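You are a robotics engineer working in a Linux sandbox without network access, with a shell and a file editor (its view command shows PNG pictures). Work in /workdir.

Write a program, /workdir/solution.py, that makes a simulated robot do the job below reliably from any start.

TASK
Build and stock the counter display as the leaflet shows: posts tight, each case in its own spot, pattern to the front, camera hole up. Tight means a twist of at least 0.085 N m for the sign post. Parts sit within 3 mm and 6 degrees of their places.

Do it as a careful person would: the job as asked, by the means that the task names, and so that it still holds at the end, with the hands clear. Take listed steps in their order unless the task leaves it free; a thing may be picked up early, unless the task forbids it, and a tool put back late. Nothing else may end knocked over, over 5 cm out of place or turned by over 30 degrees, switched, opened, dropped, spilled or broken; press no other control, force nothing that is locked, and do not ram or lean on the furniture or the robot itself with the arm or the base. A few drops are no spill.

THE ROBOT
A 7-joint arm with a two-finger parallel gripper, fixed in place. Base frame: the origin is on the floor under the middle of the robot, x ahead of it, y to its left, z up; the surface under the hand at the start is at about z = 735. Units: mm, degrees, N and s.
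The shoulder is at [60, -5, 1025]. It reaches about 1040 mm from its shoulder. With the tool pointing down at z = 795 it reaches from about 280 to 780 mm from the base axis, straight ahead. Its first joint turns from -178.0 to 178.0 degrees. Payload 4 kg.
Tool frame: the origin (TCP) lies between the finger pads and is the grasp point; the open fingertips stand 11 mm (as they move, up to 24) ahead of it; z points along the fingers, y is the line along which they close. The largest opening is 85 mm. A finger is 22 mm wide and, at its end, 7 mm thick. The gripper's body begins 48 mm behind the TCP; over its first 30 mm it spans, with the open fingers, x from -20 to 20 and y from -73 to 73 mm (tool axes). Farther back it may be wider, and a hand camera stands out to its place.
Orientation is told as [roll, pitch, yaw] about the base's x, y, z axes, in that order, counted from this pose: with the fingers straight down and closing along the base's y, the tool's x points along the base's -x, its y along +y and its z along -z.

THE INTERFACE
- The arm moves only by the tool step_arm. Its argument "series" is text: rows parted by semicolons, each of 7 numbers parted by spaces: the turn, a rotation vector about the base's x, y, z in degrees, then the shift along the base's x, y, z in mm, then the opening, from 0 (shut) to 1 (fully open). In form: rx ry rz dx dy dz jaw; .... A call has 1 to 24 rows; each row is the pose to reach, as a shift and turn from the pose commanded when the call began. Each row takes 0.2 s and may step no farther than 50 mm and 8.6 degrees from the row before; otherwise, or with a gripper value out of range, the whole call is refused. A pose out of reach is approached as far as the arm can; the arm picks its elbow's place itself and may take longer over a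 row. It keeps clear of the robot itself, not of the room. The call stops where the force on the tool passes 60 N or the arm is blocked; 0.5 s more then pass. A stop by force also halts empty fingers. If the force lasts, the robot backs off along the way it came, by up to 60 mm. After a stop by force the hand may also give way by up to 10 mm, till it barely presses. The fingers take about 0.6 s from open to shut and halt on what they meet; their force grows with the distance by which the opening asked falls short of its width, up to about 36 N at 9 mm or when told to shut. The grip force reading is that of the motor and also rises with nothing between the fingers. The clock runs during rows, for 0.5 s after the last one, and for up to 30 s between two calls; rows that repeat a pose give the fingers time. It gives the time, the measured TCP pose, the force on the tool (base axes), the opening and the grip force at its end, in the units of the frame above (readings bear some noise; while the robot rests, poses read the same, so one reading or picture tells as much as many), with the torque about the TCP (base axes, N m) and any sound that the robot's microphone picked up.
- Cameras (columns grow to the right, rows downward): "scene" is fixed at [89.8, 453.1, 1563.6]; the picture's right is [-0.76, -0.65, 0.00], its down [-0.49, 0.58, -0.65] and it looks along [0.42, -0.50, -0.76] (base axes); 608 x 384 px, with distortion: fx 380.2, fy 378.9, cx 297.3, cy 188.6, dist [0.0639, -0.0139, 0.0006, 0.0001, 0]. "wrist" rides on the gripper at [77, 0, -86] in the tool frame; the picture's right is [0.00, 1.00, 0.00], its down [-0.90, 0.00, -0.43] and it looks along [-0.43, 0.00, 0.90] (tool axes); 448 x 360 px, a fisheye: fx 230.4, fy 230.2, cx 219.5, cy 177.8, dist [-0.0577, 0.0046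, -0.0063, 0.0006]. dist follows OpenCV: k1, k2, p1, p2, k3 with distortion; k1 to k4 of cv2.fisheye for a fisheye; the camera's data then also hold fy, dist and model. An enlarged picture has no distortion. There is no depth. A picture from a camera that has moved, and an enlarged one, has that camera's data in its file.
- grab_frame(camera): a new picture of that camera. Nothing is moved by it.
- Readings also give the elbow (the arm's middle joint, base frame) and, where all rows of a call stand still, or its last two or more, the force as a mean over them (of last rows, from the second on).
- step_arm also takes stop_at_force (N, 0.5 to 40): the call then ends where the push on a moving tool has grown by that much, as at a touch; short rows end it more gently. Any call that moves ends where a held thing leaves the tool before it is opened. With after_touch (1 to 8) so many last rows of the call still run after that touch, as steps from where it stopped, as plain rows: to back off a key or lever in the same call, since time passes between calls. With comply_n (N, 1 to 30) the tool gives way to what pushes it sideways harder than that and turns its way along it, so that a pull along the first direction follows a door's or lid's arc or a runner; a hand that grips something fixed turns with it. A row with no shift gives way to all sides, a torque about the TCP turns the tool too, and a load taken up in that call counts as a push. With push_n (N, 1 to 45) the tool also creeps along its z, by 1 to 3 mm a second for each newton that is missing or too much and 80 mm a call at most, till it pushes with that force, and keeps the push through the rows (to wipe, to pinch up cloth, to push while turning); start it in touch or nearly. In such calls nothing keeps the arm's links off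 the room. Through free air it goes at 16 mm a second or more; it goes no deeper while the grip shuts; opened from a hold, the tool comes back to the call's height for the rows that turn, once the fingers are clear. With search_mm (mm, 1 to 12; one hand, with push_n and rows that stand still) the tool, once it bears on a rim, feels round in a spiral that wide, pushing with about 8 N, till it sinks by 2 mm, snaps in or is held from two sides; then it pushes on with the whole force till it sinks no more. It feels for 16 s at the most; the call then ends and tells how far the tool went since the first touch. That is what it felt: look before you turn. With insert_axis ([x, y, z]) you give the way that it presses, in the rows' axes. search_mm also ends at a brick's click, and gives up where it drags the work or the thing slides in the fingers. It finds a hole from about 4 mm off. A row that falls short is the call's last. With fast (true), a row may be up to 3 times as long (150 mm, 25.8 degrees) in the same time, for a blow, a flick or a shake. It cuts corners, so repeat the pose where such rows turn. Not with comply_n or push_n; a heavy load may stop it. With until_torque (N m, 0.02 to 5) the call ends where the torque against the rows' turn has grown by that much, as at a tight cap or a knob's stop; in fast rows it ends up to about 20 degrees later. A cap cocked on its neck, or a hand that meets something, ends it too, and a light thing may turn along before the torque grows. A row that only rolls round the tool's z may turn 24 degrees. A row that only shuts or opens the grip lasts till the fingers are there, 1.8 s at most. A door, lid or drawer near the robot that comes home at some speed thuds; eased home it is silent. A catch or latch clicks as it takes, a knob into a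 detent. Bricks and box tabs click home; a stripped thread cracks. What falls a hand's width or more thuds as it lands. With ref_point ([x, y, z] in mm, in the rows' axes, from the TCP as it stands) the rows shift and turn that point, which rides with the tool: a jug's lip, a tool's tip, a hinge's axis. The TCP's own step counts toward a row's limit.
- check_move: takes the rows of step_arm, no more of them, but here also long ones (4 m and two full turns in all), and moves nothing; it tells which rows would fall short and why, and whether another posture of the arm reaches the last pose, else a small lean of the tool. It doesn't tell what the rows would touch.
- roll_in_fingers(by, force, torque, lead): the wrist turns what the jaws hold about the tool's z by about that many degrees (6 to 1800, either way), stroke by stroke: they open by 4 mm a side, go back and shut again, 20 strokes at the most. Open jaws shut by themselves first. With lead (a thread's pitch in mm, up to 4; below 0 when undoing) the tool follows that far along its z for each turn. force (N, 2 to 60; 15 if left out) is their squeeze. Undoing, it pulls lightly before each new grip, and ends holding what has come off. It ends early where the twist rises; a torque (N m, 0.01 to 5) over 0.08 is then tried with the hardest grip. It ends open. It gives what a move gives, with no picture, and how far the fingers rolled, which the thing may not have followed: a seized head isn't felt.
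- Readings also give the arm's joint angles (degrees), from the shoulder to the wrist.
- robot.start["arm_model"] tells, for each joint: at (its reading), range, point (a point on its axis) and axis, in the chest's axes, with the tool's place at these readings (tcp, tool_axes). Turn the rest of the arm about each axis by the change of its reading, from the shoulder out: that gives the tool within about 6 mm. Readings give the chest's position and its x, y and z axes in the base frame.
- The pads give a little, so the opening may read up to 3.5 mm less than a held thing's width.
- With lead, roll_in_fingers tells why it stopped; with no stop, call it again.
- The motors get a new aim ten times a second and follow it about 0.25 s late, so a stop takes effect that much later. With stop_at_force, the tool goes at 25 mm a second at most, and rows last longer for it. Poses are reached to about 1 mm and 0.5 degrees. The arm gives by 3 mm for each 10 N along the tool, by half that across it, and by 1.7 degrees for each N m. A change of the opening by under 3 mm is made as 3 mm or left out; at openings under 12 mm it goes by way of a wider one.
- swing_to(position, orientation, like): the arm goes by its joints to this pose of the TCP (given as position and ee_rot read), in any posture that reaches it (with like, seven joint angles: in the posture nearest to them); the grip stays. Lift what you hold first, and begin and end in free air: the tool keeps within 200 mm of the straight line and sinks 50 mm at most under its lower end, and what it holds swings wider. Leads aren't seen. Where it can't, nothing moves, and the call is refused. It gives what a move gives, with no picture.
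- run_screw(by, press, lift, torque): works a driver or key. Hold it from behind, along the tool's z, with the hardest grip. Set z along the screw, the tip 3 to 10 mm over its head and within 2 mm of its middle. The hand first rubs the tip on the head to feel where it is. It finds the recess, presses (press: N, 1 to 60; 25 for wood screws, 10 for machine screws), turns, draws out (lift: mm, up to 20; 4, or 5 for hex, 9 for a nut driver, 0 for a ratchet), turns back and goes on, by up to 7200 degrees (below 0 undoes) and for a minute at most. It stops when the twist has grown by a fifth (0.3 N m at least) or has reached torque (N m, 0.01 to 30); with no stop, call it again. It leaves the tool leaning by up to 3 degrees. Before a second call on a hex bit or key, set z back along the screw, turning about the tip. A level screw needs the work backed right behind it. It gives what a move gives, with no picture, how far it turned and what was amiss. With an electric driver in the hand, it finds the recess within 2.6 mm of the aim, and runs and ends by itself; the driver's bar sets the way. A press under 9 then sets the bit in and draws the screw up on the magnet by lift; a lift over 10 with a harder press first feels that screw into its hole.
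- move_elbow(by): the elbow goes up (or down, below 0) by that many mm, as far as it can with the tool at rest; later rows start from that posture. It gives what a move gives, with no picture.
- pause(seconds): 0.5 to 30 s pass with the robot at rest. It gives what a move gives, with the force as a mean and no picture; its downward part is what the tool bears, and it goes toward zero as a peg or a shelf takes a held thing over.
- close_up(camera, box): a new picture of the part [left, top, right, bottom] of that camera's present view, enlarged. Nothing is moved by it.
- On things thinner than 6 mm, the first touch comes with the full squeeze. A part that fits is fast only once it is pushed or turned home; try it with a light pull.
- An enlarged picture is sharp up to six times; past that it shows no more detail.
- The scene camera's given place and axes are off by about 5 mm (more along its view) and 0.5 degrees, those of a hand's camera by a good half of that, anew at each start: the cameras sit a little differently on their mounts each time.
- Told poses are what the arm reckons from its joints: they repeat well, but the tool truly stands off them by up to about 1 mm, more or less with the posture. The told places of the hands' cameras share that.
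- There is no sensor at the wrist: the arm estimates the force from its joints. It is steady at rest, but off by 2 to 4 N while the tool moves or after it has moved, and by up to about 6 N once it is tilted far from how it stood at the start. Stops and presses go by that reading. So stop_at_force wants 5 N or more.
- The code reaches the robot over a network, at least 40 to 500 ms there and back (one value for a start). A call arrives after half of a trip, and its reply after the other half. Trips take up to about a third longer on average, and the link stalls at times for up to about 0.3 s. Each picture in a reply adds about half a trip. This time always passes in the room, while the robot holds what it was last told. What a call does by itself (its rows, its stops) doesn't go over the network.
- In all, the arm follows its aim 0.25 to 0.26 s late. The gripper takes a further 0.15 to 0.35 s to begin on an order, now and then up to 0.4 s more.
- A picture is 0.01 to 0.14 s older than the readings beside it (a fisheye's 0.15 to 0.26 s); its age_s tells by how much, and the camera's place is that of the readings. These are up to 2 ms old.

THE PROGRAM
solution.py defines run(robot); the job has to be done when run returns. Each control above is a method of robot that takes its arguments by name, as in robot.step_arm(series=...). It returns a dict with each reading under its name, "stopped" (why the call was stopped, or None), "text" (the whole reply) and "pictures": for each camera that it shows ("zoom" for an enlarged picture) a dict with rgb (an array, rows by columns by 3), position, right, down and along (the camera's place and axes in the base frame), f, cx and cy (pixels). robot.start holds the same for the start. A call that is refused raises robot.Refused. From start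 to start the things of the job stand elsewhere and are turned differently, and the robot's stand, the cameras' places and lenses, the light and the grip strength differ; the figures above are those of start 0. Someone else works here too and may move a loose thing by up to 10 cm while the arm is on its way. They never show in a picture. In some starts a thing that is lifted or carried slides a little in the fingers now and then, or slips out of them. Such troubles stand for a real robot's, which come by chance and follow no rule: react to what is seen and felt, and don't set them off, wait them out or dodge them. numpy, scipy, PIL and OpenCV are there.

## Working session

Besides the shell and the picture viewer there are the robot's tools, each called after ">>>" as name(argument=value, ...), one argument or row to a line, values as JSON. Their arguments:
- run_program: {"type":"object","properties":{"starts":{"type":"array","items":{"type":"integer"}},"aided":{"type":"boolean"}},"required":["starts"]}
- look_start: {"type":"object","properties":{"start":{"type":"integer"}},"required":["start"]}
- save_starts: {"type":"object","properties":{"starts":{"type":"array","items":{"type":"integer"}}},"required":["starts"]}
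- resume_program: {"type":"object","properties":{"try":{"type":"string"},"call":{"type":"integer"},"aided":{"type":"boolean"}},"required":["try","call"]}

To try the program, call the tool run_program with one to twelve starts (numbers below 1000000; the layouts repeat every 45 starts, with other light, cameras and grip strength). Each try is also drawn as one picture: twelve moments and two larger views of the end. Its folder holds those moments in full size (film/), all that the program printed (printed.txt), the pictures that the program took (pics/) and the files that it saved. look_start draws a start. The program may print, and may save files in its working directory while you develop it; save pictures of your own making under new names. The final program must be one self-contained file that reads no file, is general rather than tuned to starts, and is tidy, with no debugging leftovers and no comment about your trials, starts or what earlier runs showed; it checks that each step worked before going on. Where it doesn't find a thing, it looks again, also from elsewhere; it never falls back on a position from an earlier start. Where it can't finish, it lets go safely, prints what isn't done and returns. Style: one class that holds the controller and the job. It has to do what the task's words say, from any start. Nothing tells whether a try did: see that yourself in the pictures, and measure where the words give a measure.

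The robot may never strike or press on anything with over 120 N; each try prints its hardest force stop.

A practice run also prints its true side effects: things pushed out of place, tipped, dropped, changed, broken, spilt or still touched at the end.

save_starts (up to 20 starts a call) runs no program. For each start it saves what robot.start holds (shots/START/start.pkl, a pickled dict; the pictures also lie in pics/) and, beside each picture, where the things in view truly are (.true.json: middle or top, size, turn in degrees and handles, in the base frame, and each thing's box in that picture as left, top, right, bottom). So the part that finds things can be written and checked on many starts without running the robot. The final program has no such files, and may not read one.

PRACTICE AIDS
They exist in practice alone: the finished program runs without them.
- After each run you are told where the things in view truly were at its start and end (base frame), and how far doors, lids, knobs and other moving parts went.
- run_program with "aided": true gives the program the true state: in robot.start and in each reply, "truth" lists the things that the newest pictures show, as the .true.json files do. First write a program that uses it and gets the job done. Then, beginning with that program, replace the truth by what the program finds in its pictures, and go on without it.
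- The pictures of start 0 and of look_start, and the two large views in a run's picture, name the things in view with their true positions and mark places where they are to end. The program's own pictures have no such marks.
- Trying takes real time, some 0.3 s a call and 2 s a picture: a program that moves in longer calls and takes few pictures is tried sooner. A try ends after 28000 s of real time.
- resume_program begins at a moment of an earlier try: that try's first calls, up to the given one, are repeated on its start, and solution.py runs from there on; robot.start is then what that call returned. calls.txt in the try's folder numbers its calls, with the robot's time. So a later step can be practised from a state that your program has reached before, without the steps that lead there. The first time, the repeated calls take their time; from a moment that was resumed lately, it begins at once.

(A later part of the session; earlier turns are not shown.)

```bash
cd /workdir/dev/src; cat a_geom.py b_shapes.py c_vision.py d_job.py
```

```text
"""Builds and stocks the counter display in the order of its leaflet.

The wrist camera is calibrated on the plinth. Every part is found by its colour and outline and is
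measured by laying a model of its edges on close-ups: before it is taken, in the hand just above
its seat, and after it is let go. Grips and routes are chosen against a box model of the bench.
Lengths are in mm and angles in degrees. A part's x runs along its length, its y to its back.
"""
from contextlib import suppress
from itertools import product
from types import SimpleNamespace

import cv2
import numpy as np
from numpy.linalg import inv, norm
from scipy.optimize import least_squares, linear_sum_assignment
from scipy.spatial import ConvexHull
from scipy.spatial.transform import Rotation

DOWN = np.diag([-1.0, 1.0, -1.0, 1.0])
UP = np.array([0.0, 0.0, 1.0])
UPPER_ARM, FOREARM, WRIST = 420.8, 314.3, 309.4
FULL_OPENING = 85.0
BENCH, MAT = 735.0, 741.0


# ---------------------------------------------------------------- poses and boxes

def pose(shift=(0, 0, 0), turn=(0, 0, 0)):
    """The 4 x 4 pose (or a stack of them) of a shift and a rotation vector."""
    shift, turn = np.broadcast_arrays(np.array(shift, float), np.array(turn, float))
    out = np.tile(np.eye(4), shift.shape[:-1] + (1, 1))
    out[..., :3, :3] = Rotation.from_rotvec(np.radians(turn)).as_matrix()
    out[..., :3, 3] = shift
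    return out


def turn_of(frame):
    return Rotation.from_matrix(frame[..., :3, :3]).as_rotvec(degrees=True)


def raised(frame, by):
    return pose((0, 0, by)) @ frame


def levelled(frame, height):
    """The pose stood upright at a height."""
    return pose((*frame[:2, 3], height), np.degrees(np.arctan2(frame[1, 0], frame[0, 0])) * UP)


def apply(frame, points):
    return np.asarray(points, float) @ frame[:3, :3].T + frame[:3, 3]


def unit(vectors):
    return vectors / (norm(vectors, axis=-1, keepdims=True) + 1e-12)


def dot(a, b):
    return (a * b).sum(-1)


def angle(a, b):
    return np.degrees(np.arccos(np.clip(dot(unit(a), unit(b)), -1, 1)))


def coordinates(tool, near):
    """Place, lean about x and y, and yaw of a tool pose; the yaw is counted nearest to near."""
    lean = unit(np.cross(-UP, tool[:3, 2])) * angle(-UP, tool[:3, 2])
    level = pose(turn=-lean) @ tool @ DOWN
    yaw = np.degrees(np.arctan2(level[1, 0], level[0, 0]))
    return np.r_[tool[:3, 3], lean[:2], yaw + 360 * round((near - yaw) / 360)]


def tool_pose(coords):
    coords = np.array(coords, float)
    return pose(coords[..., :3], coords[..., 3:] * (1, 1, 0)) @ pose(turn=coords[..., 3:] * UP) @ DOWN


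def box(low, high):
    """A box as five rows: its three axes, its middle and its half sides."""
    low, high = np.array(low, float), np.array(high, float)
    return np.vstack([np.eye(3), (low + high) / 2, np.abs(high - low) / 2])


def moved(frame, boxes):
    """The boxes as seen from outside a frame, or from outside each of a stack of frames."""
    frame = frame[..., None, :, :]
    rows = boxes[:, :4] @ np.swapaxes(frame[..., :3, :3], -1, -2)
    rows[..., 3, :] += frame[..., :3, 3]
    return np.concatenate([rows, np.broadcast_to(boxes[:, 4:], rows[..., :1, :].shape)], -2)


def clearance(frames, moving, fixed, enough=25.0):
    """For each frame, the least gap between the boxes that ride on it and the fixed ones."""
    riding = moved(frames, moving)
    spans = [(np.abs(b[..., :3, :]) * b[..., 4, :, None]).sum(-2) for b in (riding, fixed)]
    apart = np.abs(riding[:, :, None, 3] - fixed[:, 3]) - spans[0][:, :, None] - spans[1]
    frame, i, j = np.nonzero(apart.max(-1) < enough)
    a, b = riding[frame, i], fixed[j]
    crossed = np.cross(a[:, :3, None], b[:, None, :3]).reshape(-1, 9, 3)
    crossed = np.where(norm(crossed, axis=2, keepdims=True) > 1e-3, unit(crossed), UP)
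    axes = np.concatenate([a[:, :3], b[:, :3], crossed], 1)
    gaps = np.abs(dot(axes, (a - b)[:, None, 3]))
    for side in (a, b):
        gaps -= dot(np.abs(axes @ np.swapaxes(side[:, :3], 1, 2)), side[:, None, 4])
    least = np.full(len(frames), enough)
    np.minimum.at(least, frame, gaps.max(1))
    return least


def hidden(points, eye, boxes, pad=0.0, behind_only=False):
    """Which points the boxes hide from the eye."""
    origin = dot(boxes[:, :3], (eye - boxes[:, 3])[:, None])
    ray = np.einsum('mij,nj->nmi', boxes[:, :3], points - eye) + 1e-9
    half = np.maximum(boxes[:, 4] + pad, 0.01)
    a, b = (-half - origin) / ray, (half - origin) / ray
    enter, leave = np.minimum(a, b).max(2), np.maximum(a, b).min(2)
    return ((enter < leave) & (enter > 0) & ((leave if behind_only else enter) < 1)).any(1)


# ---------------------------------------------------------------- the hand

def fingertip(opening):
    """How far the fingertips stand ahead of the TCP."""
    return np.sqrt(57.5 ** 2 - (opening / 2 - 5.7) ** 2) - 33


def link(a, b, width, radius=6.0):
    """The box of a finger link between two joints given as (y, z)."""
    a, b = np.r_[0.0, a], np.r_[0.0, b]
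    along = unit(b - a)
    half = width, radius, (norm(b - a) + radius) / 2
    return np.array([(1, 0, 0), np.cross(along, (1, 0, 0)), along, (a + b) / 2, half])


def drum(radius, low, high):
    bar = box((-radius, -0.41 * radius, low), (radius, 0.41 * radius, high))
    return list(moved(pose(turn=np.outer([0, 45, 90, 135], UP)), bar[None])[:, 0])


def hand_boxes(opening):
    """The gripper, its camera and the wrist in the tool frame."""
    pad, tip = opening / 2, fingertip(opening)
    knuckle = (pad + 25.2, tip - 50.5)
    crank = (np.interp(opening, (0, 12, 24, 85), (55, 57.5, 59.5, 62)),
             np.interp(opening, (0, 12, 24, 85), (-63, -66, -70, -87)))
    finger = np.array([box((-11, pad, tip - 37.5), (11, pad + 7, tip)),
                       box((-7.5, pad + 7, tip - 46), (7.5, pad + 13.3, tip - 6.5)),
                       link((pad + 8, tip - 38), knuckle, 13), link(knuckle, crank, 13),
                       link(crank, (30.6, -93), 17.5), link((13.2, -77.5), (pad + 7.5, tip - 44), 19.5)])
    body = [box((-14, -28, -70), (14, 28, -48)), box((-26, -42, -102), (26, 42, -70)),
            box((-52, -17, -120), (0, 17, -84)), box((0, -15, -130), (55, 15, -98)),
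            box((62, -14, -120), (98, 14, -82)), box((0, -47, -180), (77, 47, -142))]
    return np.array([*finger, *moved(pose(turn=(0, 0, 180)), finger), *body,
                     *drum(38, -142, -100), *drum(46, -260, -142), box((-60, -60, -360), (60, 60, -260))])


# ---------------------------------------------------------------- the parts

def oblong(x, y, z, at=(0, 0)):
    return np.array([(-x, -y, z), (x, -y, z), (x, y, z), (-x, y, z)], float) + (*at, 0)


def ring(radius, z, at=(0, 0), sides=24):
    turns = np.arange(sides) * 2 * np.pi / sides
    return np.c_[at[0] + radius * np.cos(turns), at[1] + radius * np.sin(turns), np.full(sides, z)]


def block(x, y, low, high, at=(0, 0)):
    return np.vstack([oblong(x, y, low, at), oblong(x, y, high, at)])


def rod(at, *profile):
    return np.vstack([ring(radius, z, at) for radius, z in profile])


def pin(x, y, foot):
    return rod((x, y), (3, foot), (3, foot + 5), (1.9, foot + 7))


def rounded(x, low, high, radius, y, inset=0.0):
    """An upright oblong with round corners."""
    turns = np.radians(np.arange(0, 91, 15))
    arc = (radius - inset) * np.c_[np.cos(turns), np.sin(turns)]
    top = np.vstack([arc + (x - radius, 0), (arc * (-1, 1))[::-1] - (x - radius, 0)])
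    rim = np.vstack([top + (0, high - radius), (0, low + radius) - top])
    return np.c_[rim[:, 0], np.full(len(rim), y), rim[:, 1]]


def solid_edges(points):
    hull = ConvexHull(points)
    normals = hull.equations[:, :3]
    return [(*points[np.intersect1d(hull.simplices[i], hull.simplices[j])], normals[i], normals[j])
            for i, near in enumerate(hull.neighbors) for j in near
            if i < j and normals[i] @ normals[j] < 0.9999]


def shape(solids, details=(), openings=(), step=2.0, **facts):
    """A model: boxes round its convex solids, and points on its edges with both face normals."""
    edges = [edge for points in (*solids, *details) for edge in solid_edges(points)]
    for loop in openings:
        face = unit(np.cross(loop[1] - loop[0], loop[2] - loop[1]))
        edges += [(a, b, face, face) for a, b in zip(loop, np.roll(loop, 1, 0))]
    samples, owed = [], 0.0
    for a, b, one, other in edges:
        count, owed = divmod(owed + norm(b - a) / step, 1)
        samples += [(a + (b - a) * (k + 0.5) / count, unit(b - a), one, other) for k in range(int(count))]
    boxes = np.array([box(points.min(0), points.max(0)) for points in solids])
    every = np.vstack(solids)
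    corners = np.array(list(product(*zip(every.min(0), every.max(0)))))
    return SimpleNamespace(edges=np.array(samples), boxes=boxes, corners=corners, step=step, **facts)


SIDES = (-1, 1)
COLUMNS = (-100.4, 0.0, 100.4)
HOLDER_PINS = [x + 28 * side for x in COLUMNS for side in SIDES]
FRONT_ROW, BACK_ROW, POST_ROW, CARD_ROW = -30.0, 28.0, 71.0, -68.0
RISER_X, POST_X, CARD_X = 150.4, 85.0, 75.0
RISER_TOP, SHELF_TOP, HOLDER_FLOOR, SHOULDER, SLOT_DEPTH = 60.0, 10.0, 6.0, 233.0, 10.0

SHAPES = {
    'plinth': shape(
        [block(160, 85, -16, 0)],
        [pin(x, FRONT_ROW, 0) for x in HOLDER_PINS]
        + [pin(RISER_X * i, BACK_ROW + 13 * j, 0) for i, j in product(SIDES, SIDES)]
        + [rod((POST_X * i, POST_ROW), (3, 0), (3, 13), (2.3, 14)) for i in SIDES],
        [oblong(30.7, 2, 0, (CARD_X * i, CARD_ROW)) for i in SIDES], step=3.0, face=(160, 85, 0)),
    'tray': shape([block(100, 100, -16, 0)], step=3.0, face=(100, 100, 0)),
    'rack': shape([block(54, 145, -21, 0)], step=3.0, face=(54, 145, 0)),
    'post': shape(
        [np.vstack([ring(9, z, sides=12) for z in (0, 18)]), rod((0, 0), (7, 18), (7, SHOULDER)),
         rod((0, 0), (3, SHOULDER), (3, SHOULDER + 21), (1.2, SHOULDER + 24))], face=(7, 7, SHOULDER)),
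    'riser': shape([block(23, 9, 0, RISER_TOP)], [pin(13 * i, 0, RISER_TOP) for i in SIDES],
                   step=1.5, face=(23, 9, RISER_TOP)),
    'shelf': shape(
        [block(160, 23, 0, SHELF_TOP)], [pin(x, 0, SHELF_TOP) for x in HOLDER_PINS],
        [ring(3.6, SHELF_TOP, (RISER_X * i, 13 * j)) for i, j in product(SIDES, SIDES)],
        face=(160, 23, SHELF_TOP)),
    'holder': shape([block(47.3, 11.75, 0, 26)], [], [oblong(43.8, 6.55, 26)], face=(47.3, 11.75, 26)),
    'sign': shape(
        [block(77.5, 2.5, 0, 50)] + [rod((POST_X * i, 0), (7.5, 0), (7.5, 30)) for i in SIDES], [],
        [ring(4, 30, (POST_X * i, 0)) for i in SIDES], face=(77.5, 2.5, 50)),
    'case': shape(
        [np.vstack([rounded(42.7, 0, 149, 12, y, inset)
                    for y, inset in ((5.7, 0), (-1.2, 0), (-3, 0.35), (-4.4, 1.3), (-5.35, 2.8), (-5.7, 4.5))])],
        face=(42.7, 5.7, 149)),
    'card': shape([block(30, 1.5, 0, 46)], step=1.5, face=(30, 1.5, 46)),
}

# Bounds of log(red / green) and log(blue / green).
TINTS = {'wood': (0.1, 0.48, -0.75, -0.15), 'purple': (0.12, 1.2, 0.1, 1.2), 'white': (-0.12, 0.12, -0.15, 0.15),
         'orange': (0.5, 1.6, -3.0, -0.45), 'yellow': (-0.05, 0.4, -3.0, -0.75), 'red': (0.55, 2.5, -0.45, 0.15),
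         'green': (-3.0, -0.3, -2.0, -0.22), 'teal': (-3.0, -0.3, -0.2, 0.22), 'blue': (-3.0, -0.1, 0.35, 3.0)}


# ---------------------------------------------------------------- pictures

def project(view, points):
    local = apply(inv(view.camera), points)
    off = np.hypot(local[..., 0], local[..., 1]) + 1e-9
    if view.dist is None:
        scale = 1 / np.maximum(local[..., 2], 1e-3)
    else:
        slant = np.arctan2(off, local[..., 2])
        bent = np.minimum(slant, 1.2) ** 2
        scale = slant * np.polyval(np.r_[view.dist[::-1], 1], bent) / off
    return view.centre + view.focal * local[..., :2] * scale[..., None]


def inside(view, pixels, margin=3):
    return ((pixels > margin) & (pixels < np.array(view.image.shape[1::-1]) - 1 - margin)).all(-1)


def sample(view, pixels):
    return cv2.remap(view.image, np.clip(pixels, -9, 999).astype(np.float32), None, cv2.INTER_CUBIC,
                     borderMode=cv2.BORDER_REPLICATE)


def tinted(colours, name):
    red, green, blue = np.moveaxis(np.log(np.maximum(colours, 0) + 8), -1, 0)
    r0, r1, b0, b1 = TINTS[name]
    return (r0 < red - green) & (red - green < r1) & (b0 < blue - green) & (blue - green < b1) & (green > 3.4)


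def plan_view(view, level, middle, reach, cell):
    """The picture as it would lie on a level plane, and where it covers that plane."""
    ticks = np.arange(-round(reach / cell), round(reach / cell) + 1) * cell
    x, y = np.meshgrid(middle[0] + ticks, middle[1] + ticks)
    pixels = project(view, np.dstack([x, y, np.full_like(x, level)]))
    return sample(view, pixels), inside(view, pixels, 1)


def spot(view, face, colour, foot, middle, reach, count):
    """Likely poses of an upright part, from the colour and the four sides of its top face."""
    cell = float(np.clip(face[1] / 8, 1.3, 3.0))
    image, covered = plan_view(view, foot + face[2], middle, reach + face[0], cell)
    image = cv2.GaussianBlur(image, (0, 0), 0.7)
    slopes = [cv2.Sobel(np.log(np.maximum(image, 0) + 25), -1, *d) / 8 for d in ((1, 0), (0, 1))]
    layers = np.dstack([dot(slopes[0], slopes[0]), dot(slopes[1], slopes[1]), dot(*slopes), tinted(image, colour)])
    layers = (layers * covered[..., None]).astype(np.float32)
    size, mid = len(layers), len(layers) // 2
    long, short = round(face[0] / cell), round(face[1] / cell)
    peaks = []
    for yaw in np.arange(0, 180, np.clip(130 / long, 2.5, 6)):
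        back = cv2.getRotationMatrix2D((mid, mid), float(yaw), 1.0)
        xx, yy, xy, tint = cv2.split(cv2.warpAffine(layers, back, (size, size)))
        c, s = back[0, :2]
        along = np.sqrt(np.abs(c * c * xx + s * s * yy + 2 * c * s * xy))
        across = np.sqrt(np.abs(xx + yy - along ** 2))
        sides = []
        for own, other, axis, offset, span in ((along, across, 1, long, (1, 2 * short - 1)),
                                               (across, along, 0, short, (2 * long - 1, 1))):
            edge = np.maximum(own - 1.5 * other, 0)
            edge = cv2.blur(cv2.dilate(edge / (edge + 0.03), np.ones((3, 3))), span)
            sides += [np.roll(edge, offset * side, axis) for side in SIDES]
        score = (np.prod(np.array(sides) + 0.1, 0) ** 0.25 - 0.1) * cv2.blur(tint, (2 * long - 1, 2 * short - 1))
        for row, column in np.argwhere((score == cv2.dilate(score, np.ones((7, 7)))) & (score > 0.22)):
            place = back[:, :2].T @ (column - mid, row - mid) * cell
            peaks.append((score[row, column], *(place + middle[:2]), yaw))
    found = []
    for _, x, y, yaw in sorted(peaks, reverse=True):
        if len(found) < count and all(norm(other[:2, 3] - (x, y)) > face[1] + 3 for other in found):
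            found.append(pose((x, y, foot), yaw * UP))
    return found


def edge_profiles(view, points, tangents, reach):
    """Edge strength in the picture across each model edge, and the way in which a point's pixel moves."""
    pixels = project(view, points)
    along = unit(project(view, points + 0.05 * tangents) - pixels)
    across = along[:, ::-1] * (1, -1)
    slope = np.stack([dot(project(view, points + 0.05 * axis) - pixels, across) / 0.05 for axis in np.eye(3)], 1)
    ticks = np.arange(-2 * reach - 3, 2 * reach + 4) / 2
    line = pixels[:, None] + ticks[:, None] * across[:, None]
    colours = np.mean([sample(view, line + k * along[:, None]) for k in (-2, -0.7, 0.7, 2)], 0)
    strength = norm(colours[:, 4:] - colours[:, :-4], axis=2) / 2
    left, mid, right = strength[:, :-2], strength[:, 1:-1], strength[:, 2:]
    peak = (mid >= left) & (mid > right) & (mid > 1.8) & inside(view, line[:, 3:-3], 1)
    offsets = ticks[3:-3] + 0.25 * (left - right) / np.minimum(left - 2 * mid + right, -1e-6)
    return peak * mid, offsets, slope


def nearest_edges(view, points, tangents, gate):
    """For each model point: how far off (mm) the picture's edge lies, which way, and how surely."""
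    scale = view.focal[0] / norm(points - view.camera[:3, 3], axis=1)
    gates = np.maximum(gate * scale, 1.3)
    peaks, offsets, slope = edge_profiles(view, points, tangents, int(gates.max() * 1.5) + 1)
    votes = np.sqrt(peaks) * np.exp(-(offsets / gates[:, None]) ** 2) * (np.abs(offsets) < 1.5 * gates[:, None])
    best = np.arange(len(points)), votes.argmax(1)
    gain = norm(slope, axis=1)
    trust = (votes[best] > 0) * peaks[best] / (peaks[best] + 3) / (0.12 ** 2 + (0.3 / gain) ** 2)
    return offsets[best] / gain, slope / gain[:, None], trust, gates / gain


def leverage(frame, points, directions):
    """How far the points move along their directions for each shift and turn of a frame."""
    local = directions @ frame[:3, :3]
    return np.c_[local, np.radians(np.cross(apply(inv(frame), points), local))]


def robust_step(rows, offsets, trust, gates, so_far, spread):
    """The least-squares step that brings the edges together, heedless of stray matches."""
    step, prior = np.zeros(len(spread)), 1 / np.array(spread, float) ** 2
    for power in (1, 1, 2, 2):
        weights = trust / (1 + (2.5 * (rows @ step - offsets) / gates) ** 2) ** power
        step = np.linalg.solve(rows.T @ (rows * weights[:, None]) + np.diag(prior),
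                               rows.T @ (weights * offsets) - prior * so_far)
    return step


def wide_step(view, points, tangents, frame, spread):
    """The shift and turn, out of many tried within the spread, that puts most model edges on edges."""
    scale = view.focal[0] / np.median(norm(points - view.camera[:3, 3], axis=1))
    reach = int(np.clip(3 * max(spread[:3]) * scale + 4, 6, 70))
    peaks, _, slope = edge_profiles(view, points, tangents, reach)
    rows = leverage(frame, points, slope)
    marks = (peaks / (peaks + 6)).astype(np.float32)
    chance, best = np.random.default_rng(0), np.zeros((1, 6))
    for width in (1.0, 0.45, 0.2, 0.08):
        blur = max(1.6, 0.25 * width * reach)
        soft = np.pad(np.minimum(cv2.GaussianBlur(marks, (6 * int(blur) + 1, 1), blur) * 2.5 * blur, 0.9),
                      ((0, 0), (1, 1)))
        tries = np.vstack([best, best[chance.integers(len(best), size=1500)] + width * chance.normal(size=(1500, 6))])
        columns = np.clip(np.rint(2 * (tries * spread) @ rows.T).astype(int) + 2 * reach + 1, 0, 4 * reach + 2)
        scores = soft[np.arange(len(points)), columns].mean(1) - 0.003 * dot(tries, tries)
        best = tries[np.argsort(-scores)[:30]]
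    return best[0] * spread


# ---------------------------------------------------------------- the job

def handling(depth, entry, turns=(0, 180), yaws=(0, 180), offsets=(0,), leans=(0,), cants=(0,), shorts=(0.4,),
             pick_cants=(0,), squeeze=12.0):
    """How a kind of part may be held and set down.

    depth: how far the fingertips reach below its top. entry: how far above its seat it meets its pins or slot.
    turns: the ways round in which it fits. yaws, offsets, leans: of the hand on the part.
    cants, shorts: how far it may be tipped, and how far above its seat it may be, when it is let go.
    """
    return SimpleNamespace(**locals())


def both_ways(*values):
    return (0, *values, *(-value for value in values))


HANDLING = {
    'post': handling(30, 14, turns=range(0, 360, 15), yaws=range(0, 360, 30)),
    'riser': handling(20, 7, yaws=(0, 90, 180, 270)),
    'shelf': handling(8.3, 7, offsets=both_ways(12, 24), leans=both_ways(6), pick_cants=both_ways(3, 6)),
    'holder': handling(13, 7, offsets=both_ways(12, 24), leans=both_ways(7, 14), cants=both_ways(4, 8, 10, 12)),
    'sign': handling(22, 24, turns=(0,)),
    'case': handling(14, 20, turns=(0,), offsets=both_ways(10, 20), leans=both_ways(7, 14),
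                     cants=both_ways(2, 3.5, 5), shorts=(1, 5)),
    'card': handling(16, SLOT_DEPTH, turns=(0,), yaws=(90, 270), leans=both_ways(17, 22, 28, 36, 44),
                     cants=both_ways(3, 6), shorts=(1.5,), squeeze=2.0),
}


def leaflet():
    """The leaflet's steps: kind, colour, seat on the plinth, and the earlier steps whose parts carry it."""
    steps = []

    def add(kind, colour, place, on=(), yaw=0):
        steps.append(SimpleNamespace(kind=kind, colour=colour, seat=pose(place, yaw * UP), on=list(on), part=None))
        return steps[-1]

    deck = RISER_TOP + SHELF_TOP
    posts = [add('post', None, (POST_X * side, POST_ROW, 0)) for side in SIDES]
    risers = [add('riser', 'white', (RISER_X * side, BACK_ROW, 0), yaw=90) for side in SIDES]
    shelf = add('shelf', 'wood', (0, BACK_ROW, RISER_TOP), risers)
    back = [add('holder', 'purple', (x, BACK_ROW, deck), [shelf]) for x in COLUMNS]
    front = [add('holder', 'purple', (x, FRONT_ROW, 0)) for x in COLUMNS]
    add('sign', 'purple', (0, POST_ROW, SHOULDER), posts)
    for holder, colour in zip(back + front, CASE_COLOURS):
        add('case', colour, holder.seat[:3, 3] + HOLDER_FLOOR * UP, [holder])
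    for side, colour in zip(SIDES, ('yellow', 'red')):
        add('card', colour, (CARD_X * side, CARD_ROW, -SLOT_DEPTH))
    return steps


CASE_COLOURS = ('teal', 'orange', 'yellow', 'white', 'blue', 'green')
# What the tray holds, on its own pins and in its own slots.
TRAY = [('post', None, pose((-80, 60, 0))), ('post', None, pose((-20, 60, 0))),
        ('sign', 'purple', pose((60, 0, 0), -90 * UP)),
        ('card', 'yellow', pose((-55, -75, -SLOT_DEPTH))), ('card', 'red', pose((-55, -25, -SLOT_DEPTH)))]
RACK = [('case', None, pose((0, y, -15))) for y in range(-125, 126, 50)]
LOOSE = {'shelf': ('wood', 1), 'riser': ('white', 2), 'holder': ('purple', 6)}
# How far a part may be off from where it is expected: shifts and turns in its own frame.
SPREADS = {'post': (1, 1, 0.7, 0.7, 0.7, 0.01), 'sign': (1.5, 1.5, 1, 1.5, 0.5, 1), 'card': (1.5, 1.5, 1, 4, 0.5, 1),
           'case': (1.5, 1.5, 1.2, 2, 0.4, 1), 'riser': (2, 2, 2, 2, 2, 2), 'shelf': (2, 2, 2, 1.5, 0.7, 1),
           'holder': (2.5, 2.5, 3, 2.5, 2.5, 2)}
LET_GO = 7.0
SURVEY_LEVEL = 1100.0
LOOK_LEANS = [(0, 0)] + [lean for by in (15, -15, 30, -30) for lean in ((by, 0), (0, by))]
GOOD_FIT, SURE_FIT = 0.6, 0.76
```

```bash
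cd /workdir/dev/src; cat e_class.py
```

```text
class DisplayBuilder:
    """The controller and the job. A step that goes wrong raises RuntimeError and is tried again."""

    def __init__(self, robot):
        self.robot = robot
        self.reading = robot.start
        self.opening = FULL_OPENING
        self.steps = leaflet()
        self.parts = []
        self.plinth = self.tray = self.rack = self.held = None
        self.deck = MAT + 16
        self.grip = np.eye(4)
        self.keep_out = [box((-1500, -1500, 0), (1500, 1500, MAT))]
        points = np.array(robot.start['arm_model']['point'])
        self.shoulder = robot.start['chest position'] + np.r_[points[0, :2], points[1, 2]] @ robot.start['chest axes']
        self.keep_out.append(box(self.shoulder - (50, 50, 400), self.shoulder + 50))
        self.mount_error = np.eye(4)
        self.lens = self.as_view(robot.start['pictures']['wrist'])
        self.mount = inv(self.tool) @ self.lens.camera

    # ------------------------------------------------------------ the arm

    @property
    def tool(self):
        turn = Rotation.from_euler('xyz', self.reading['ee_rot'], degrees=True).as_rotvec(degrees=True)
        return pose(self.reading['position'], turn) @ DOWN

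    def bearing(self, points):
        offset = points - self.shoulder
        return np.degrees(np.arctan2(offset[..., 1], offset[..., 0]))

    def posture(self, tools):
        """Joint angles with the elbow up, and the strain: 0 for an easy pose, over 1 for one out of reach."""
        pointing = tools[..., :3, 2]
        wrist = tools[..., :3, 3] - WRIST * pointing
        line, reach = unit(wrist - self.shoulder), norm(wrist - self.shoulder, axis=-1, keepdims=True)
        out = np.clip((UPPER_ARM ** 2 - FOREARM ** 2 + reach ** 2) / (2 * reach), -UPPER_ARM, UPPER_ARM)
        upper = out * line + np.sqrt(UPPER_ARM ** 2 - out ** 2) * unit(UP - line * line[..., 2:])
        fore = wrist - self.shoulder - upper
        bend = angle(fore, pointing)
        roll = np.degrees(np.arctan2(dot(fore, tools[..., :3, 1]), dot(fore, tools[..., :3, 0])))
        pitch = angle(upper, UP) * np.sign(dot(upper[..., :2], line[..., :2]))
        joints = np.stack([self.bearing(wrist), pitch, 0 * bend, angle(upper, fore), 0 * bend, bend, roll], -1)
        reach = reach[..., 0]
        strain = np.max([(258 - reach) / 20, (reach - 700) / 28, (bend - 104) / 10, (np.abs(roll) - 155) / 18], 0)
        return joints, np.maximum(strain, 0)

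    def unwound(self, tool, roll=None):
        """A tool pose's coordinates, with the yaw counted as the last joint has to turn for it."""
        joints = self.posture(tool)[0]
        return coordinates(tool, joints[0] + 180 + (joints[6] if roll is None else roll))

    def here(self):
        return self.unwound(self.tool, self.reading['joint angles'][6])

    def command(self, name, **arguments):
        try:
            self.reading = getattr(self.robot, name)(**arguments)
        except self.robot.Refused as refusal:
            raise RuntimeError(f'{name} was refused: {refusal}') from None
        return self.reading['stopped']

    def send(self, shifts, turns, **options):
        rows = [(*turn, *shift, self.opening / FULL_OPENING) for shift, turn in zip(shifts, turns)]
        return self.command('step_arm', series=';'.join(' '.join(f'{v:.3f}' for v in row) for row in rows), **options)

    def follow(self, start, goal, pace, **options):
        """Goes straight from one set of coordinates to another, at about pace mm a row. Tells what stopped it."""
        rows = max(norm((goal - start)[:3]) / pace, norm((goal - start)[3:]) / min(5.0, 0.4 * pace))
        legs = int(rows / 21) + 1
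        share = np.linspace(0, 1, int(rows / legs) + 2)
        if not options:
            share = share ** 2 * (3 - 2 * share)
        for leg in range(legs):
            tools = tool_pose(start + np.outer((leg + np.r_[share, 1, 1]) / legs, goal - start))
            stop = self.send(tools[1:, :3, 3] - tools[0, :3, 3], turn_of(tools[1:] @ inv(tools[0])), **options)
            if stop:
                return stop
        return None

    def slide(self, goal, pace=8.0, **options):
        """A short straight move. Tells what stopped it."""
        start = self.here()
        return self.follow(start, coordinates(goal, start[5]), pace, **options)

    def move(self, goal, pace=8.0):
        """A short straight move that nothing should stop."""
        stop = self.slide(goal, pace)
        if stop:
            raise RuntimeError(f'a move was stopped: {stop}')

    def trim(self, goal):
        """Moves to a pose and works off what the joints' friction leaves."""
        for _ in range(4):
            self.move(goal)
            if norm((self.tool - goal)[:2, 3]) < 0.3 and norm(turn_of(self.tool @ inv(goal))) < 0.25:
                break

    def set_jaws(self, opening):
        self.opening = float(np.clip(opening, 0, FULL_OPENING))
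        self.send(np.zeros((2, 3)), np.zeros((2, 3)))

    # ------------------------------------------------------------ routes

    def obstacles(self, *but):
        boxes = [moved(part.pose, part.shape.boxes) for part in self.parts
                 if not any(part is other for other in but)]
        return np.concatenate([self.keep_out, *boxes])

    def load(self):
        """The boxes that ride on the tool."""
        hand = hand_boxes(self.reading['grip_width'])
        return hand if self.held is None else np.concatenate([hand, moved(self.grip, self.held.shape.boxes)])

    def routes(self, start, goal):
        """Ways from start to goal: up, across (perhaps by way of the display's front) and down."""
        ways = [[start, goal]]
        detours = [] if self.plinth is None else apply(self.plinth.pose, list(product((-260, 0, 260), (-110, -190), [0])))
        for rise in (0, 25, 50, 90, 140, 200, 270, 350):
            levels = [(start[2] + rise, goal[2] + rise), (max(start[2], goal[2]) + rise,) * 2]
            for leave, arrive in levels:
                a, b = np.r_[start[:2], leave, start[3:]], np.r_[goal[:2], arrive, goal[3:]]
                ways.append([start, a, b, goal])
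                for place, share in product([a, b, *detours], (0, 0.5, 1)):
                    ways.append([start, a, np.r_[place[:2], max(leave, arrive), (a + share * (b - a))[3:]], b, goal])
        for way in map(np.array, ways):
            way = way[np.r_[True, norm(np.diff(way, axis=0), axis=1) > 1e-6]]
            yield norm(np.diff(way, axis=0) * (1, 1, 1, 3, 3, 1), axis=1), way

    def best_route(self, start, goal):
        load, obstacles = self.load(), self.obstacles(self.held)
        ends = tool_pose([start, goal])
        least_gap = min(4.0, clearance(ends, load, obstacles).min() - 0.5)
        most_strain = max(1.0, self.posture(ends)[1].max() + 0.05)
        best, best_cost = None, np.inf
        for lengths, way in sorted(self.routes(start, goal), key=lambda route: route[0].sum() + 25 * len(route[0])):
            cost = lengths.sum() + 25 * len(lengths)
            if cost >= best_cost:
                break
            tools = tool_pose(np.vstack([np.linspace(a, b, int(length / 10) + 2)
                                         for a, b, length in zip(way, way[1:], lengths)]))
            strain = self.posture(tools)[1]
            if strain.max() > most_strain:
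                continue
            gaps = clearance(tools, load, obstacles)
            cost += 0.15 * ((25 - gaps) ** 2).sum() + 15 * (strain ** 2).sum()
            if gaps.min() >= least_gap and cost < best_cost:
                best, best_cost = way, cost
        return best

    def travel(self, goal):
        """Goes to a pose by a route that keeps the hand and what it holds clear of the bench."""
        start, goal = self.here(), self.unwound(goal)
        if norm(goal - start) < 0.3:
            return
        way = self.best_route(start, goal)
        if way is None:
            raise RuntimeError('there is no free route')
        for corner in way[1:]:
            stop = self.follow(coordinates(self.tool, start[5]), corner, 30.0 if self.held is None else 18.0)
            if stop:
                raise RuntimeError(f'the way was stopped: {stop}')
            start = corner
            if abs(self.reading['joint angles'][2]) > 30 and abs(self.reading['joint angles'][6]) < 140:
                self.command('move_elbow', by=150)

    def raise_elbow(self):
        """Rises over the bench and takes up the posture that the planning assumes."""
        self.move(raised(self.tool, max(0.0, SURVEY_LEVEL + 20 - self.tool[2, 3])), 25.0)
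        bearing = float(self.bearing(self.tool[:3, 3]))
        for aside, reach, roll in product((0, 20, -20), (400, 450), (0, 60, -60, 120, -120)):
            if abs(self.reading['joint angles'][2]) < 20 and self.reading['joint angles'][1] > 0:
                return
            place = apply(pose(self.shoulder, (bearing + aside) * UP), (reach, 0, SURVEY_LEVEL + 20 - self.shoulder[2]))
            yaw = (bearing + aside + roll) % 360 - 180
            with suppress(RuntimeError):
                self.command('swing_to', position=place.tolist(), orientation=[0.0, 0.0, yaw],
                             like=self.posture(tool_pose((*place, 0, 0, yaw)))[0].tolist())

    # ------------------------------------------------------------ looking

    def as_view(self, picture):
        left, _, right = np.linalg.svd(np.c_[picture['right'], picture['down'], picture['along']])
        told = pose(picture['position'])
        told[:3, :3] = left @ right
        return SimpleNamespace(
            told=told, camera=told @ self.mount_error, centre=np.array([picture['cx'], picture['cy']]),
            focal=np.array([picture['f'], picture.get('fy', picture['f'])]),
            dist=np.array(picture['dist']) if picture.get('model') == 'fisheye' else None,
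            image=cv2.GaussianBlur(np.asarray(picture['rgb'], np.float32), (0, 0), 0.7),
            hand=moved(self.tool, hand_boxes(self.reading['grip_width'])))

    def wide_view(self):
        return self.as_view(self.robot.grab_frame(camera='wrist')['pictures']['wrist'])

    def close_view(self, points, margin=10):
        """A close-up that takes in the points."""
        self.lens.camera = self.tool @ self.mount @ self.mount_error
        pixels = project(self.lens, points)
        size = np.array(self.lens.image.shape[1::-1])
        half = np.clip(np.ptp(np.clip(pixels, 0, size), axis=0).max() / 2 + margin, 38, 125)
        middle = np.clip((pixels.min(0) + pixels.max(0)) / 2, half + 1, size - half - 1)
        frame = np.r_[middle - half, middle + half].astype(int).tolist()
        return self.as_view(self.robot.close_up(camera='wrist', box=frame)['pictures']['zoom'])

    def vantage(self, point, distance, used=(), lowest=0.0, subject=None):
        """A free pose nearby from which the camera looks down on a point, away from the used poses."""
        eye_in_tool, obstacles = self.mount[:3, 3], self.obstacles(self.held)
        options = []
        for yaw, lean, stretch in product(range(0, 360, 30), LOOK_LEANS, (1, 1.2, 1.5, 1.9)):
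            tool = tool_pose((0, 0, 0, *lean, yaw))
            sight = pose(turn=(0, -10, 0))[:3, 2] * distance * stretch
            tool[:3, 3] = point - tool[:3, :3] @ (eye_in_tool + sight)
            options.append((tool, 0.6 * norm(lean) + 40 * (stretch - 1)))
        tools, costs = map(np.array, zip(*options))
        joints, strain = self.posture(tools)
        eyes = (tools @ self.mount)[:, :3, 3]
        costs += 0.08 * np.abs(joints[:, 6] - self.reading['joint angles'][6]) + 0.3 * angle(eyes - point, UP)
        costs += 30 * strain ** 2 + 1e3 * (strain > 0.8) + 1e3 * (tools[:, 2, 3] < lowest)
        costs += 1e3 * (clearance(tools, self.load(), obstacles) < 20)
        costs += 60 * hidden(eyes, point + 5 * UP, self.obstacles(self.held, subject), 4.0)
        for other in used:
            costs += np.maximum(30 - angle(eyes - point, (other @ self.mount)[:3, 3] - point), 0) * 3
        if costs.min() >= 1e3:
            raise RuntimeError('there is no place to look from')
        return tools[costs.argmin()]

    def outline(self, view, members, change):
        """Points, tangents and weights of the members' edges that the view shows."""
        eye, found, strangers = view.camera[:3, 3], [], self.obstacles(*members)[1:]
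        for part in members:
            frame, edges = change @ part.pose, part.shape.edges
            sight = unit(apply(inv(frame), eye) - edges[:, 0])
            one, other, fold = dot(sight, edges[:, 2]), dot(sight, edges[:, 3]), dot(edges[:, 2], edges[:, 3])
            edges = edges[np.where((fold < 0.8) | (fold > 0.99999), np.maximum(one, other) > 0.07, one * other < 0)]
            points = apply(frame, edges[:, 0])
            shown = inside(view, project(view, points), 5) & ~hidden(points, eye, view.hand, 1.0)
            shown &= ~hidden(points, eye, moved(frame, part.shape.boxes), -0.2, True)
            others = [moved(change @ other.pose, other.shape.boxes) for other in members if other is not part]
            shown &= ~hidden(points, eye, np.concatenate([strangers, *others]), -0.7)
            found.append(np.c_[points, edges[:, 1] @ frame[:3, :3].T, np.full(len(points), part.shape.step / 15)][shown])
        found = np.vstack(found)
        stride = len(found) // 700 + 1
        return found[::stride, :3], found[::stride, 3:6], found[::stride, 6] * stride

    def fit(self, views, members, spread, frame=None, search=True):
        """The move that lays the members' edges on the views, and the share of the edges that it found."""
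        frame = members[0].pose if frame is None else frame
        spread, total = np.array(spread, float), np.zeros(6)
        if search:
            points, tangents, _ = self.outline(views[0], members, np.eye(4))
            if len(points) > 12:
                total = wide_step(views[0], points, tangents, frame, spread)
        change = frame @ pose(total[:3], total[3:]) @ inv(frame)
        outlines = [(view, inv(change), *self.outline(view, members, change)) for view in views]
        outlines = [outline for outline in outlines if len(outline[2]) > 12]
        if not outlines:
            return np.eye(4), 0.0
        for gate in (1.6, 1.0, 0.7, 0.5, 0.5):
            matches = []
            for view, back, points, tangents, weights in outlines:
                points, tangents = apply(change @ back, points), tangents @ (change @ back)[:3, :3].T
                offsets, directions, trust, gates = nearest_edges(view, points, tangents, gate)
                matches.append((leverage(change @ frame, points, directions), offsets, trust * weights, gates))
            rows, offsets, trust, gates = map(np.concatenate, zip(*matches))
            total += robust_step(rows, offsets, trust, gates, total, spread)
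            change = frame @ pose(total[:3], total[3:]) @ inv(frame)
        return change, float(np.mean((trust > 0) & (np.abs(offsets) < 0.8 * gates)))

    def family(self, part):
        """The part and all that it carries."""
        return [part] + [member for other in self.parts if other.carrier is part for member in self.family(other)]

    def shift(self, part, change):
        for member in self.family(part):
            member.pose = change @ member.pose

    def measure(self, part, views, spread, whole=False, least=GOOD_FIT, **options):
        """Brings a part's pose up to date from the views, if they show it."""
        change, share = self.fit(views, self.family(part) if whole else [part], spread, **options)
        if share >= least:
            self.shift(part, change)
        return share >= least
```

```bash
cd /workdir/dev/src; cat f_1find.py f_2plan.py f_3act.py
```

```text
    # ------------------------------------------------------------ finding things

    @staticmethod
    def new_part(kind, colour, place, carrier=None):
        return SimpleNamespace(kind=kind, colour=colour, shape=SHAPES[kind], pose=place, carrier=carrier, share=0.0)

    def new_stand(self, kind, place, contents):
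        """The tray or the rack, and after it the parts that stand in it."""
        stand = self.new_part(kind, 'wood', place)
        return [stand] + [self.new_part(name, colour, place @ spot_, stand) for name, colour, spot_ in contents]

    def forget(self, part):
        self.parts = [other for other in self.parts if other is not part]

    def loose(self, kind):
        return [part for part in self.parts if part.kind == kind and part.carrier is None]

    def surest(self, view, options, spread=(3, 3, 3, 0.7, 0.7, 2.5)):
        """Of several guesses, each a list of parts, the one that fits the view best, moved to fit."""
        for members in options:
            change, share = self.fit([view], members, spread)
            for part in members:
                part.pose, part.share = change @ part.pose, share
        best = max(options, key=lambda members: members[0].share, default=None)
        return best if best and best[0].share >= SURE_FIT else None

    def find_plinth(self, view, middle, reach):
        guesses = spot(view, SHAPES['plinth'].face, 'wood', MAT + 16, middle, reach, 3)
        best = self.surest(view, [[self.new_part('plinth', 'wood', guess @ pose(turn=turn * UP))]
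                                  for guess in guesses for turn in (0, 180)])
        return best and best[0]

    def find_tray(self, view, middle, reach):
        guesses = spot(view, SHAPES['tray'].face, 'wood', MAT + 16, middle, reach, 2)
        best = self.surest(view, [self.new_stand('tray', guess @ pose(turn=turn * UP), TRAY)
                                  for guess in guesses if norm((guess - self.plinth.pose)[:2, 3]) > 170
                                  for turn in (0, 90, 180, 270)])
        if best:
            self.tray = best[0]
            self.parts += best
            self.shift(self.tray, levelled(self.tray.pose, self.deck) @ inv(self.tray.pose))
            leaflet_stand = box((-170, 0, 0), (230, 40, 305))[None]
            self.keep_out += list(moved(self.tray.pose @ pose((0, 150, -22), (-25, 0, 0)), leaflet_stand))

    def find_rack(self, view, middle, reach):
        """Finds the rack by one of its cases, trying that case in each slot."""
        for colour in ('teal', 'green', 'blue', 'yellow', 'orange'):
            for guess in spot(view, SHAPES['case'].face, colour, MAT + 6, middle, reach, 1):
                if guess[:3, 1] @ self.plinth.pose[:3, 1] < 0:
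                    guess = guess @ pose(turn=180 * UP)
                options = [self.new_stand('rack', guess @ inv(slot), RACK) for _, _, slot in RACK]
                self.surest(view, options, (5, 5, 3, 0.4, 0.4, 2.5))
                for members in sorted(options, key=lambda members: -members[0].share):
                    if members[0].share >= SURE_FIT and self.name_cases(view, members[1:]):
                        self.rack = members[0]
                        self.parts += members
                        return

    @staticmethod
    def name_cases(view, cases):
        """Names the cases by the colours of their tops. Tells whether each colour was there."""
        top = np.array(list(product(np.linspace(-30, 30, 13), (-3, 0, 3), [148])))
        colours = sample(view, np.array([project(view, apply(case.pose, top)) for case in cases]))
        votes = np.array([tinted(colours, name).mean(1) for name in CASE_COLOURS])
        names, columns = linear_sum_assignment(-votes)
        for name, column in zip(CASE_COLOURS, columns):
            cases[column].colour = name
        return votes[names, columns].min() > 0.3

    def find_loose(self, view, middle, reach, kinds=LOOSE):
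        """Follows the loose parts round a place, forgets those that are gone and takes note of new ones."""
        for kind in kinds:
            for part in self.loose(kind):
                if norm(part.pose[:2, 3] - middle[:2]) < reach and part is not self.held:
                    shown = len(self.outline(view, [part], np.eye(4))[0])
                    if shown > 60 and not self.measure(part, [view], (2, 2, 2, 1, 1, 2), least=SURE_FIT):
                        self.forget(part)
        for kind in kinds:
            colour, count = LOOSE[kind]
            missing = count - sum(part.kind == kind for part in self.parts)
            guesses = spot(view, SHAPES[kind].face, colour, MAT, middle, reach, count + 3) if missing > 0 else []
            fresh = [[self.new_part(kind, colour, guess)] for guess in guesses]
            self.surest(view, fresh, (3, 3, 3, 1.5, 1.5, 3))
            for part, in sorted(fresh, key=lambda members: -members[0].share):
                free = clearance(part.pose[None], part.shape.boxes, self.obstacles(self.held)[1:])[0] > -4
                if part.share >= SURE_FIT and free and missing > 0:
                    self.parts.append(part)
                    missing -= 1

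    def calibrate(self):
        """Finds how the camera truly sits on the hand, from views of the plinth all round."""
        sights = []
        for height, roll, lean in ((270, 0, 0), (180, -95, 0), (180, 95, 0), (230, 0, 24), (230, 0, -20)):
            bearing = self.bearing(self.plinth.pose[:3, 3])
            tool = tool_pose((*(self.plinth.pose[:3, 3] + height * UP), *pose(turn=bearing * UP)[:2, 0] * lean,
                              bearing + 180 + roll))
            self.travel(tool)
            view = self.close_view(apply(self.plinth.pose, self.plinth.shape.corners))
            change, share = self.fit([view], [self.plinth], (5, 5, 5, 1.5, 1.5, 1.5))
            if share < SURE_FIT:
                return False
            points = self.outline(view, [self.plinth], change)[0][::6]
            sights.append((view, apply(inv(change @ self.plinth.pose), points), project(view, points)))

        def misses(x):
            for view, _, _ in sights:
                view.camera = view.told @ pose(x[:3], x[3:6])
            place = self.plinth.pose @ pose(x[6:9], x[9:])
            return np.concatenate([(project(view, apply(place, points)) - pixels).ravel()
                                   for view, points, pixels in sights] + [x / (5, 5, 5, .5, .5, .5, 9, 9, 9, 2, 2, 2)])

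        best = least_squares(misses, np.zeros(12))
        self.mount_error = pose(best.x[:3], best.x[3:6])
        place = self.plinth.pose @ pose(best.x[6:9], best.x[9:])
        self.deck = place[2, 3]
        self.plinth.pose = levelled(place, self.deck)
        return np.sqrt(np.mean(best.fun ** 2)) < 1.0

    def start_up(self):
        """Finds the plinth, looking round the bench if need be, and calibrates the camera on it."""
        self.raise_elbow()
        bearing = self.bearing(self.tool[:3, 3])
        for aside in (0, 0, 35, -35, 70, -70, 0):
            place = apply(pose(self.shoulder, (bearing + aside) * UP), (420, 0, SURVEY_LEVEL + 20 - self.shoulder[2]))
            self.travel(tool_pose((*place, 0, 0, bearing + aside + 180)))
            self.plinth = self.find_plinth(self.wide_view(), place, 450)
            if self.plinth:
                self.parts = [self.plinth]
                self.travel(pose((self.plinth.pose - self.tool)[:3, 3] * (1, 1, 0)) @ self.tool)
                if self.calibrate():
                    return
                self.move(raised(self.tool, SURVEY_LEVEL - self.tool[2, 3]), 25.0)
        raise RuntimeError('the plinth was not found')

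    def complete(self):
        counts = [sum(part.kind == kind for part in self.parts) >= count for kind, (_, count) in LOOSE.items()]
        return all(counts) and self.tray is not None and self.rack is not None

    def survey(self, enough):
        """Looks over the bench, patch by patch and then from other sides, until enough is known."""
        used = {}
        for patch in [*product((300, 0, -300), [-120]), *product((-300, 0, 300), [160])] * 3:
            if enough():
                return True
            middle = apply(self.plinth.pose, (*patch, 0))
            with suppress(RuntimeError):
                tool = self.vantage(middle, 400, used.setdefault(patch, []), SURVEY_LEVEL - 30)
                used[patch].append(tool)
                if self.tray is None and self.tool[2, 3] < SURVEY_LEVEL - 40:
                    self.move(raised(self.tool, SURVEY_LEVEL - self.tool[2, 3]), 25.0)
                self.travel(tool)
                if self.tray is None or self.rack is None:
                    view = self.wide_view()
                    if self.tray is None:
                        self.find_tray(view, middle, 260)
                    if self.rack is None:
                        self.find_rack(view, middle, 260)
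                self.find_loose(self.close_view(middle + ring(200, 0), 0), middle, 220)
        return enough()

    # ------------------------------------------------------------ choosing grips

    def seat(self, step):
        """Where a step's part belongs, following the play of the parts that carry it."""
        seat = self.plinth.pose @ step.seat
        if not step.on:
            return seat
        ends = np.outer(SIDES, (SHAPES[step.kind].face[0], 0, 0))
        carriers = step.on[0], step.on[-1]
        ends = np.array([apply(inv(seat) @ on.part.pose @ inv(on.seat) @ step.seat, end)
                         for on, end in zip(carriers, ends)])
        return seat @ pose(ends.mean(0) * (1, 1, 0), np.degrees((ends[1] - ends[0])[1] / norm(ends[1] - ends[0])) * UP)

    def difficulty(self, tools, width, *but):
        """The cost of working at each tool pose and of rising from it: near things and near the arm's limits."""
        tools = np.concatenate([raised(tools, by) for by in (0, 14, 32)])
        gaps = clearance(tools, hand_boxes(width + LET_GO), self.obstacles(*but)[1:], 12.0).reshape(3, -1).min(0)
        strain = self.posture(tools)[1].reshape(3, -1).max(0)
        return 0.25 * (12 - gaps) ** 2 + 60 * np.maximum(1 - gaps, 0) + 20 * strain ** 2 + 300 * (strain > 1)

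    def best_placing(self, step, part, hold, width):
        """The cost of the best way to set a part down, and the part's poses in the seat as it enters and ends."""
        rule = HANDLING[step.kind]
        turn, cant, short = np.array(list(product(rule.turns, rule.cants, rule.shorts))).T
        tipped = pose(turn=np.outer(cant, unit(np.cross(hold[:3, 1], UP))))
        lift = short + width / 2 * np.abs(np.sin(np.radians(cant)))
        aside = tipped[:, :3, 2] * (1, 1, 0) * (rule.entry - lift[:, None]) / 2
        round_ = pose(turn=np.outer(turn, UP))
        enter, end = round_ @ raised(tipped, rule.entry), round_ @ pose(np.outer(lift, UP) - aside) @ tipped
        tools = self.seat(step) @ end @ hold
        costs = self.difficulty(tools, width, part) + 0.8 * np.abs(cant) + 0.6 * short
        if step.kind == 'post':
            costs += 0.1 * np.abs(self.posture(tools)[0][:, 6] - 140)
        best = costs.argmin()
        return costs[best], SimpleNamespace(enter=enter[best], end=end[best], round=round_[best])

    def best_grip(self, step, part):
        """The tool pose at which to take a part, the hold that results, and the part's width between the pads."""
        rule, face, options = HANDLING[part.kind], part.shape.face, []
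        for yaw, offset, lean in product(rule.yaws, rule.offsets, rule.leans):
            width = 2 * face[1 if yaw % 180 == 0 else 0]
            height = face[2] - rule.depth + 11 * abs(np.sin(np.radians(lean)))
            grasp, back = pose(height * UP, yaw * UP) @ DOWN @ pose((offset, 0, 0)), pose(-fingertip(width) * UP)
            hold = grasp @ pose(turn=(0, lean, 0)) @ back
            cants = np.array(rule.pick_cants, float)
            lifts = (width / 2 + 7) * np.abs(np.sin(np.radians(cants)))
            tools = part.pose @ grasp @ pose(np.outer(-lifts, UP), np.outer(cants, (1, 0, 0))) @ inv(grasp) @ hold
            costs = self.difficulty(tools, width + 4, part) + 3 * np.abs(cants)
            costs += 0.08 * abs(offset) - 0.04 * offset + 0.2 * abs(lean)
            costs += 0.004 * np.abs(self.posture(tools)[0][:, 6] - self.reading['joint angles'][6])
            options.append((costs.min(), tools[costs.argmin()], hold, width))
        best_cost, best = np.inf, None
        for cost, tool, hold, width in sorted(options, key=lambda option: option[0]):
            if cost < best_cost:
                cost += self.best_placing(step, part, hold, width)[0]
                if cost < best_cost:
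                    best_cost, best = cost, SimpleNamespace(tool=tool, hold=hold, width=width, cost=cost)
        return best

    # ------------------------------------------------------------ taking and setting down

    def candidates(self, step):
        """The known parts that would do for a step."""
        taken = [other.part for other in self.steps if other is not step]
        return [part for part in self.parts if part.kind == step.kind and part.colour == step.colour
                and not any(part is other for other in taken)]

    def choose(self, step):
        """The part that is easiest to take for a step; it is searched for if none is known."""
        if not self.survey(lambda: bool(self.candidates(step))):
            raise RuntimeError('the part was not found')
        own = [part for part in self.candidates(step) if part is step.part]
        return min(own or self.candidates(step), key=lambda part: self.best_grip(step, part).cost
                   + 0.01 * norm((part.pose - self.seat(step))[:2, 3]))

    def look_at(self, part, spread):
        """Measures a part in a close-up."""
        view = self.close_view(apply(part.pose, part.shape.corners), 14)
        return self.measure(part, [view], spread, least=0.7)

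    def fetch(self, step):
        """Takes the part for a step and lifts it clear."""
        for _ in range(4):
            part = self.choose(step)
            plan = self.best_grip(step, part)
            self.opening = FULL_OPENING
            self.travel(plan.tool @ pose(-(HANDLING[part.kind].depth + 55) * UP))
            view = self.wide_view()
            if part.carrier is not None:
                self.measure(part.carrier, [view], (2, 2, 1, 0.2, 0.2, 0.6), whole=True)
            self.find_loose(view, part.pose[:3, 3], 160)
            if any(part is other for other in self.parts) and self.look_at(part, SPREADS[part.kind]):
                expected, plan = plan.tool, self.best_grip(step, part)
                if norm((expected - plan.tool)[:3, 3]) < 30 and norm(turn_of(plan.tool @ inv(expected))) < 20:
                    return self.take(part, plan)
            elif part.carrier is None:
                self.forget(part)
        raise RuntimeError('the part was not seen from close by')

    def take(self, part, plan):
        rule = HANDLING[part.kind]
        self.opening = min(plan.width + 13, FULL_OPENING)
        top = (part.shape.corners[:, 2].max() - part.shape.face[2]) if part.kind == 'post' else 0
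        self.trim(raised(plan.tool, rule.depth + top + 6))
        if self.slide(plan.tool, 3.0, stop_at_force=8):
            raise RuntimeError('the fingers met something')
        self.trim(plan.tool)
        self.set_jaws(plan.width - rule.squeeze)
        if not plan.width - 4.5 < self.reading['grip_width'] < plan.width + 3:
            raise RuntimeError('the fingers did not close on the part')
        self.held, self.width, part.carrier = part, plan.width, None
        self.grip = inv(plan.hold)
        self.move(raised(self.tool, 30), 3.0)

    def look_at_hand(self, step):
        """Measures the display and, in the same pictures, how the part sits in the fingers."""
        part = self.held
        part.pose = self.tool @ self.grip
        near = np.vstack([apply(part.pose, part.shape.corners), apply(self.seat(step), ring(35, 0))])
        views = [self.close_view(near), self.wide_view()]
        if not self.measure(part, views[:1], (2.0, 0.6, 1.5, 0.7, 2.0, 0.7), frame=self.tool):
            raise RuntimeError('the part was not seen in the hand')
        self.grip = inv(self.tool) @ part.pose
        self.look_at_display(views[::-1], step)

    def look_at_display(self, views, step):
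        self.shift(self.plinth, levelled(self.plinth.pose, self.deck) @ inv(self.plinth.pose))
        if not self.measure(self.plinth, views, (1.5, 1.5, 0.8, 0.1, 0.1, 0.5), whole=True):
            raise RuntimeError('the plinth was not seen')
        for on in step.on:
            if on.kind != 'post':
                self.measure(on.part, views, (0.4, 0.4, 0.01, 0.01, 0.01, 0.5), search=False)

    def line_up(self, step):
        """Brings the held part to just above its seat."""
        placing = self.best_placing(step, self.held, inv(self.grip), self.width)[1]
        self.travel(raised(self.seat(step) @ placing.enter @ inv(self.grip), 12))
        for _ in range(4):
            self.look_at_hand(step)
            goal = self.seat(step) @ placing.enter
            off = np.abs(apply(self.held.pose, self.held.shape.corners) - apply(goal, self.held.shape.corners))
            self.trim(raised(goal @ inv(self.grip), 5))
            if off[:, :2].max() < 2.5:
                return placing
        raise RuntimeError('the part would not line up')

    def set_down(self, step):
        """Lowers the held part into its seat and lets go."""
        placing = self.line_up(step)
        seat, hold = self.seat(step), inv(self.grip)
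        self.trim(raised(seat @ placing.enter @ hold, 1))
        if step.kind == 'post':
            self.screw(seat @ placing.end @ hold)
        elif self.slide(seat @ placing.end @ hold, 1.2, stop_at_force=7):
            if (self.tool - seat @ placing.end @ hold)[2, 3] > 2:
                self.move(raised(self.tool, HANDLING[step.kind].entry))
                raise RuntimeError('the part did not go in')
        part, step.part = self.held, self.held
        self.let_go()
        part.pose, part.carrier = seat, self.plinth

    def let_go(self):
        self.held.pose = self.tool @ self.grip
        self.set_jaws(self.width + LET_GO)
        self.held = None
        self.move(raised(self.tool, 45), 5.0)

    def inspect(self, step):
        """Looks whether a step's part sits in its seat."""
        part = step.part
        self.set_jaws(FULL_OPENING)
        views = [self.close_view(apply(part.pose, part.shape.corners), 25)]
        seen = self.measure(part, views, SPREADS[part.kind])
        error = inv(self.seat(step)) @ part.pose
        feet = part.shape.corners[part.shape.corners[:, 2] < 1]
        off = np.abs(apply(error, feet) - feet)
        self.last_error = error
        if seen and off[:, :2].max() < 2.5 and off[:, 2].max() < 2.5:
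            if part.kind != 'case':
                part.pose = levelled(part.pose, self.seat(step)[2, 3])
            return
        part.carrier = None
        raise RuntimeError('the part does not sit right')
```

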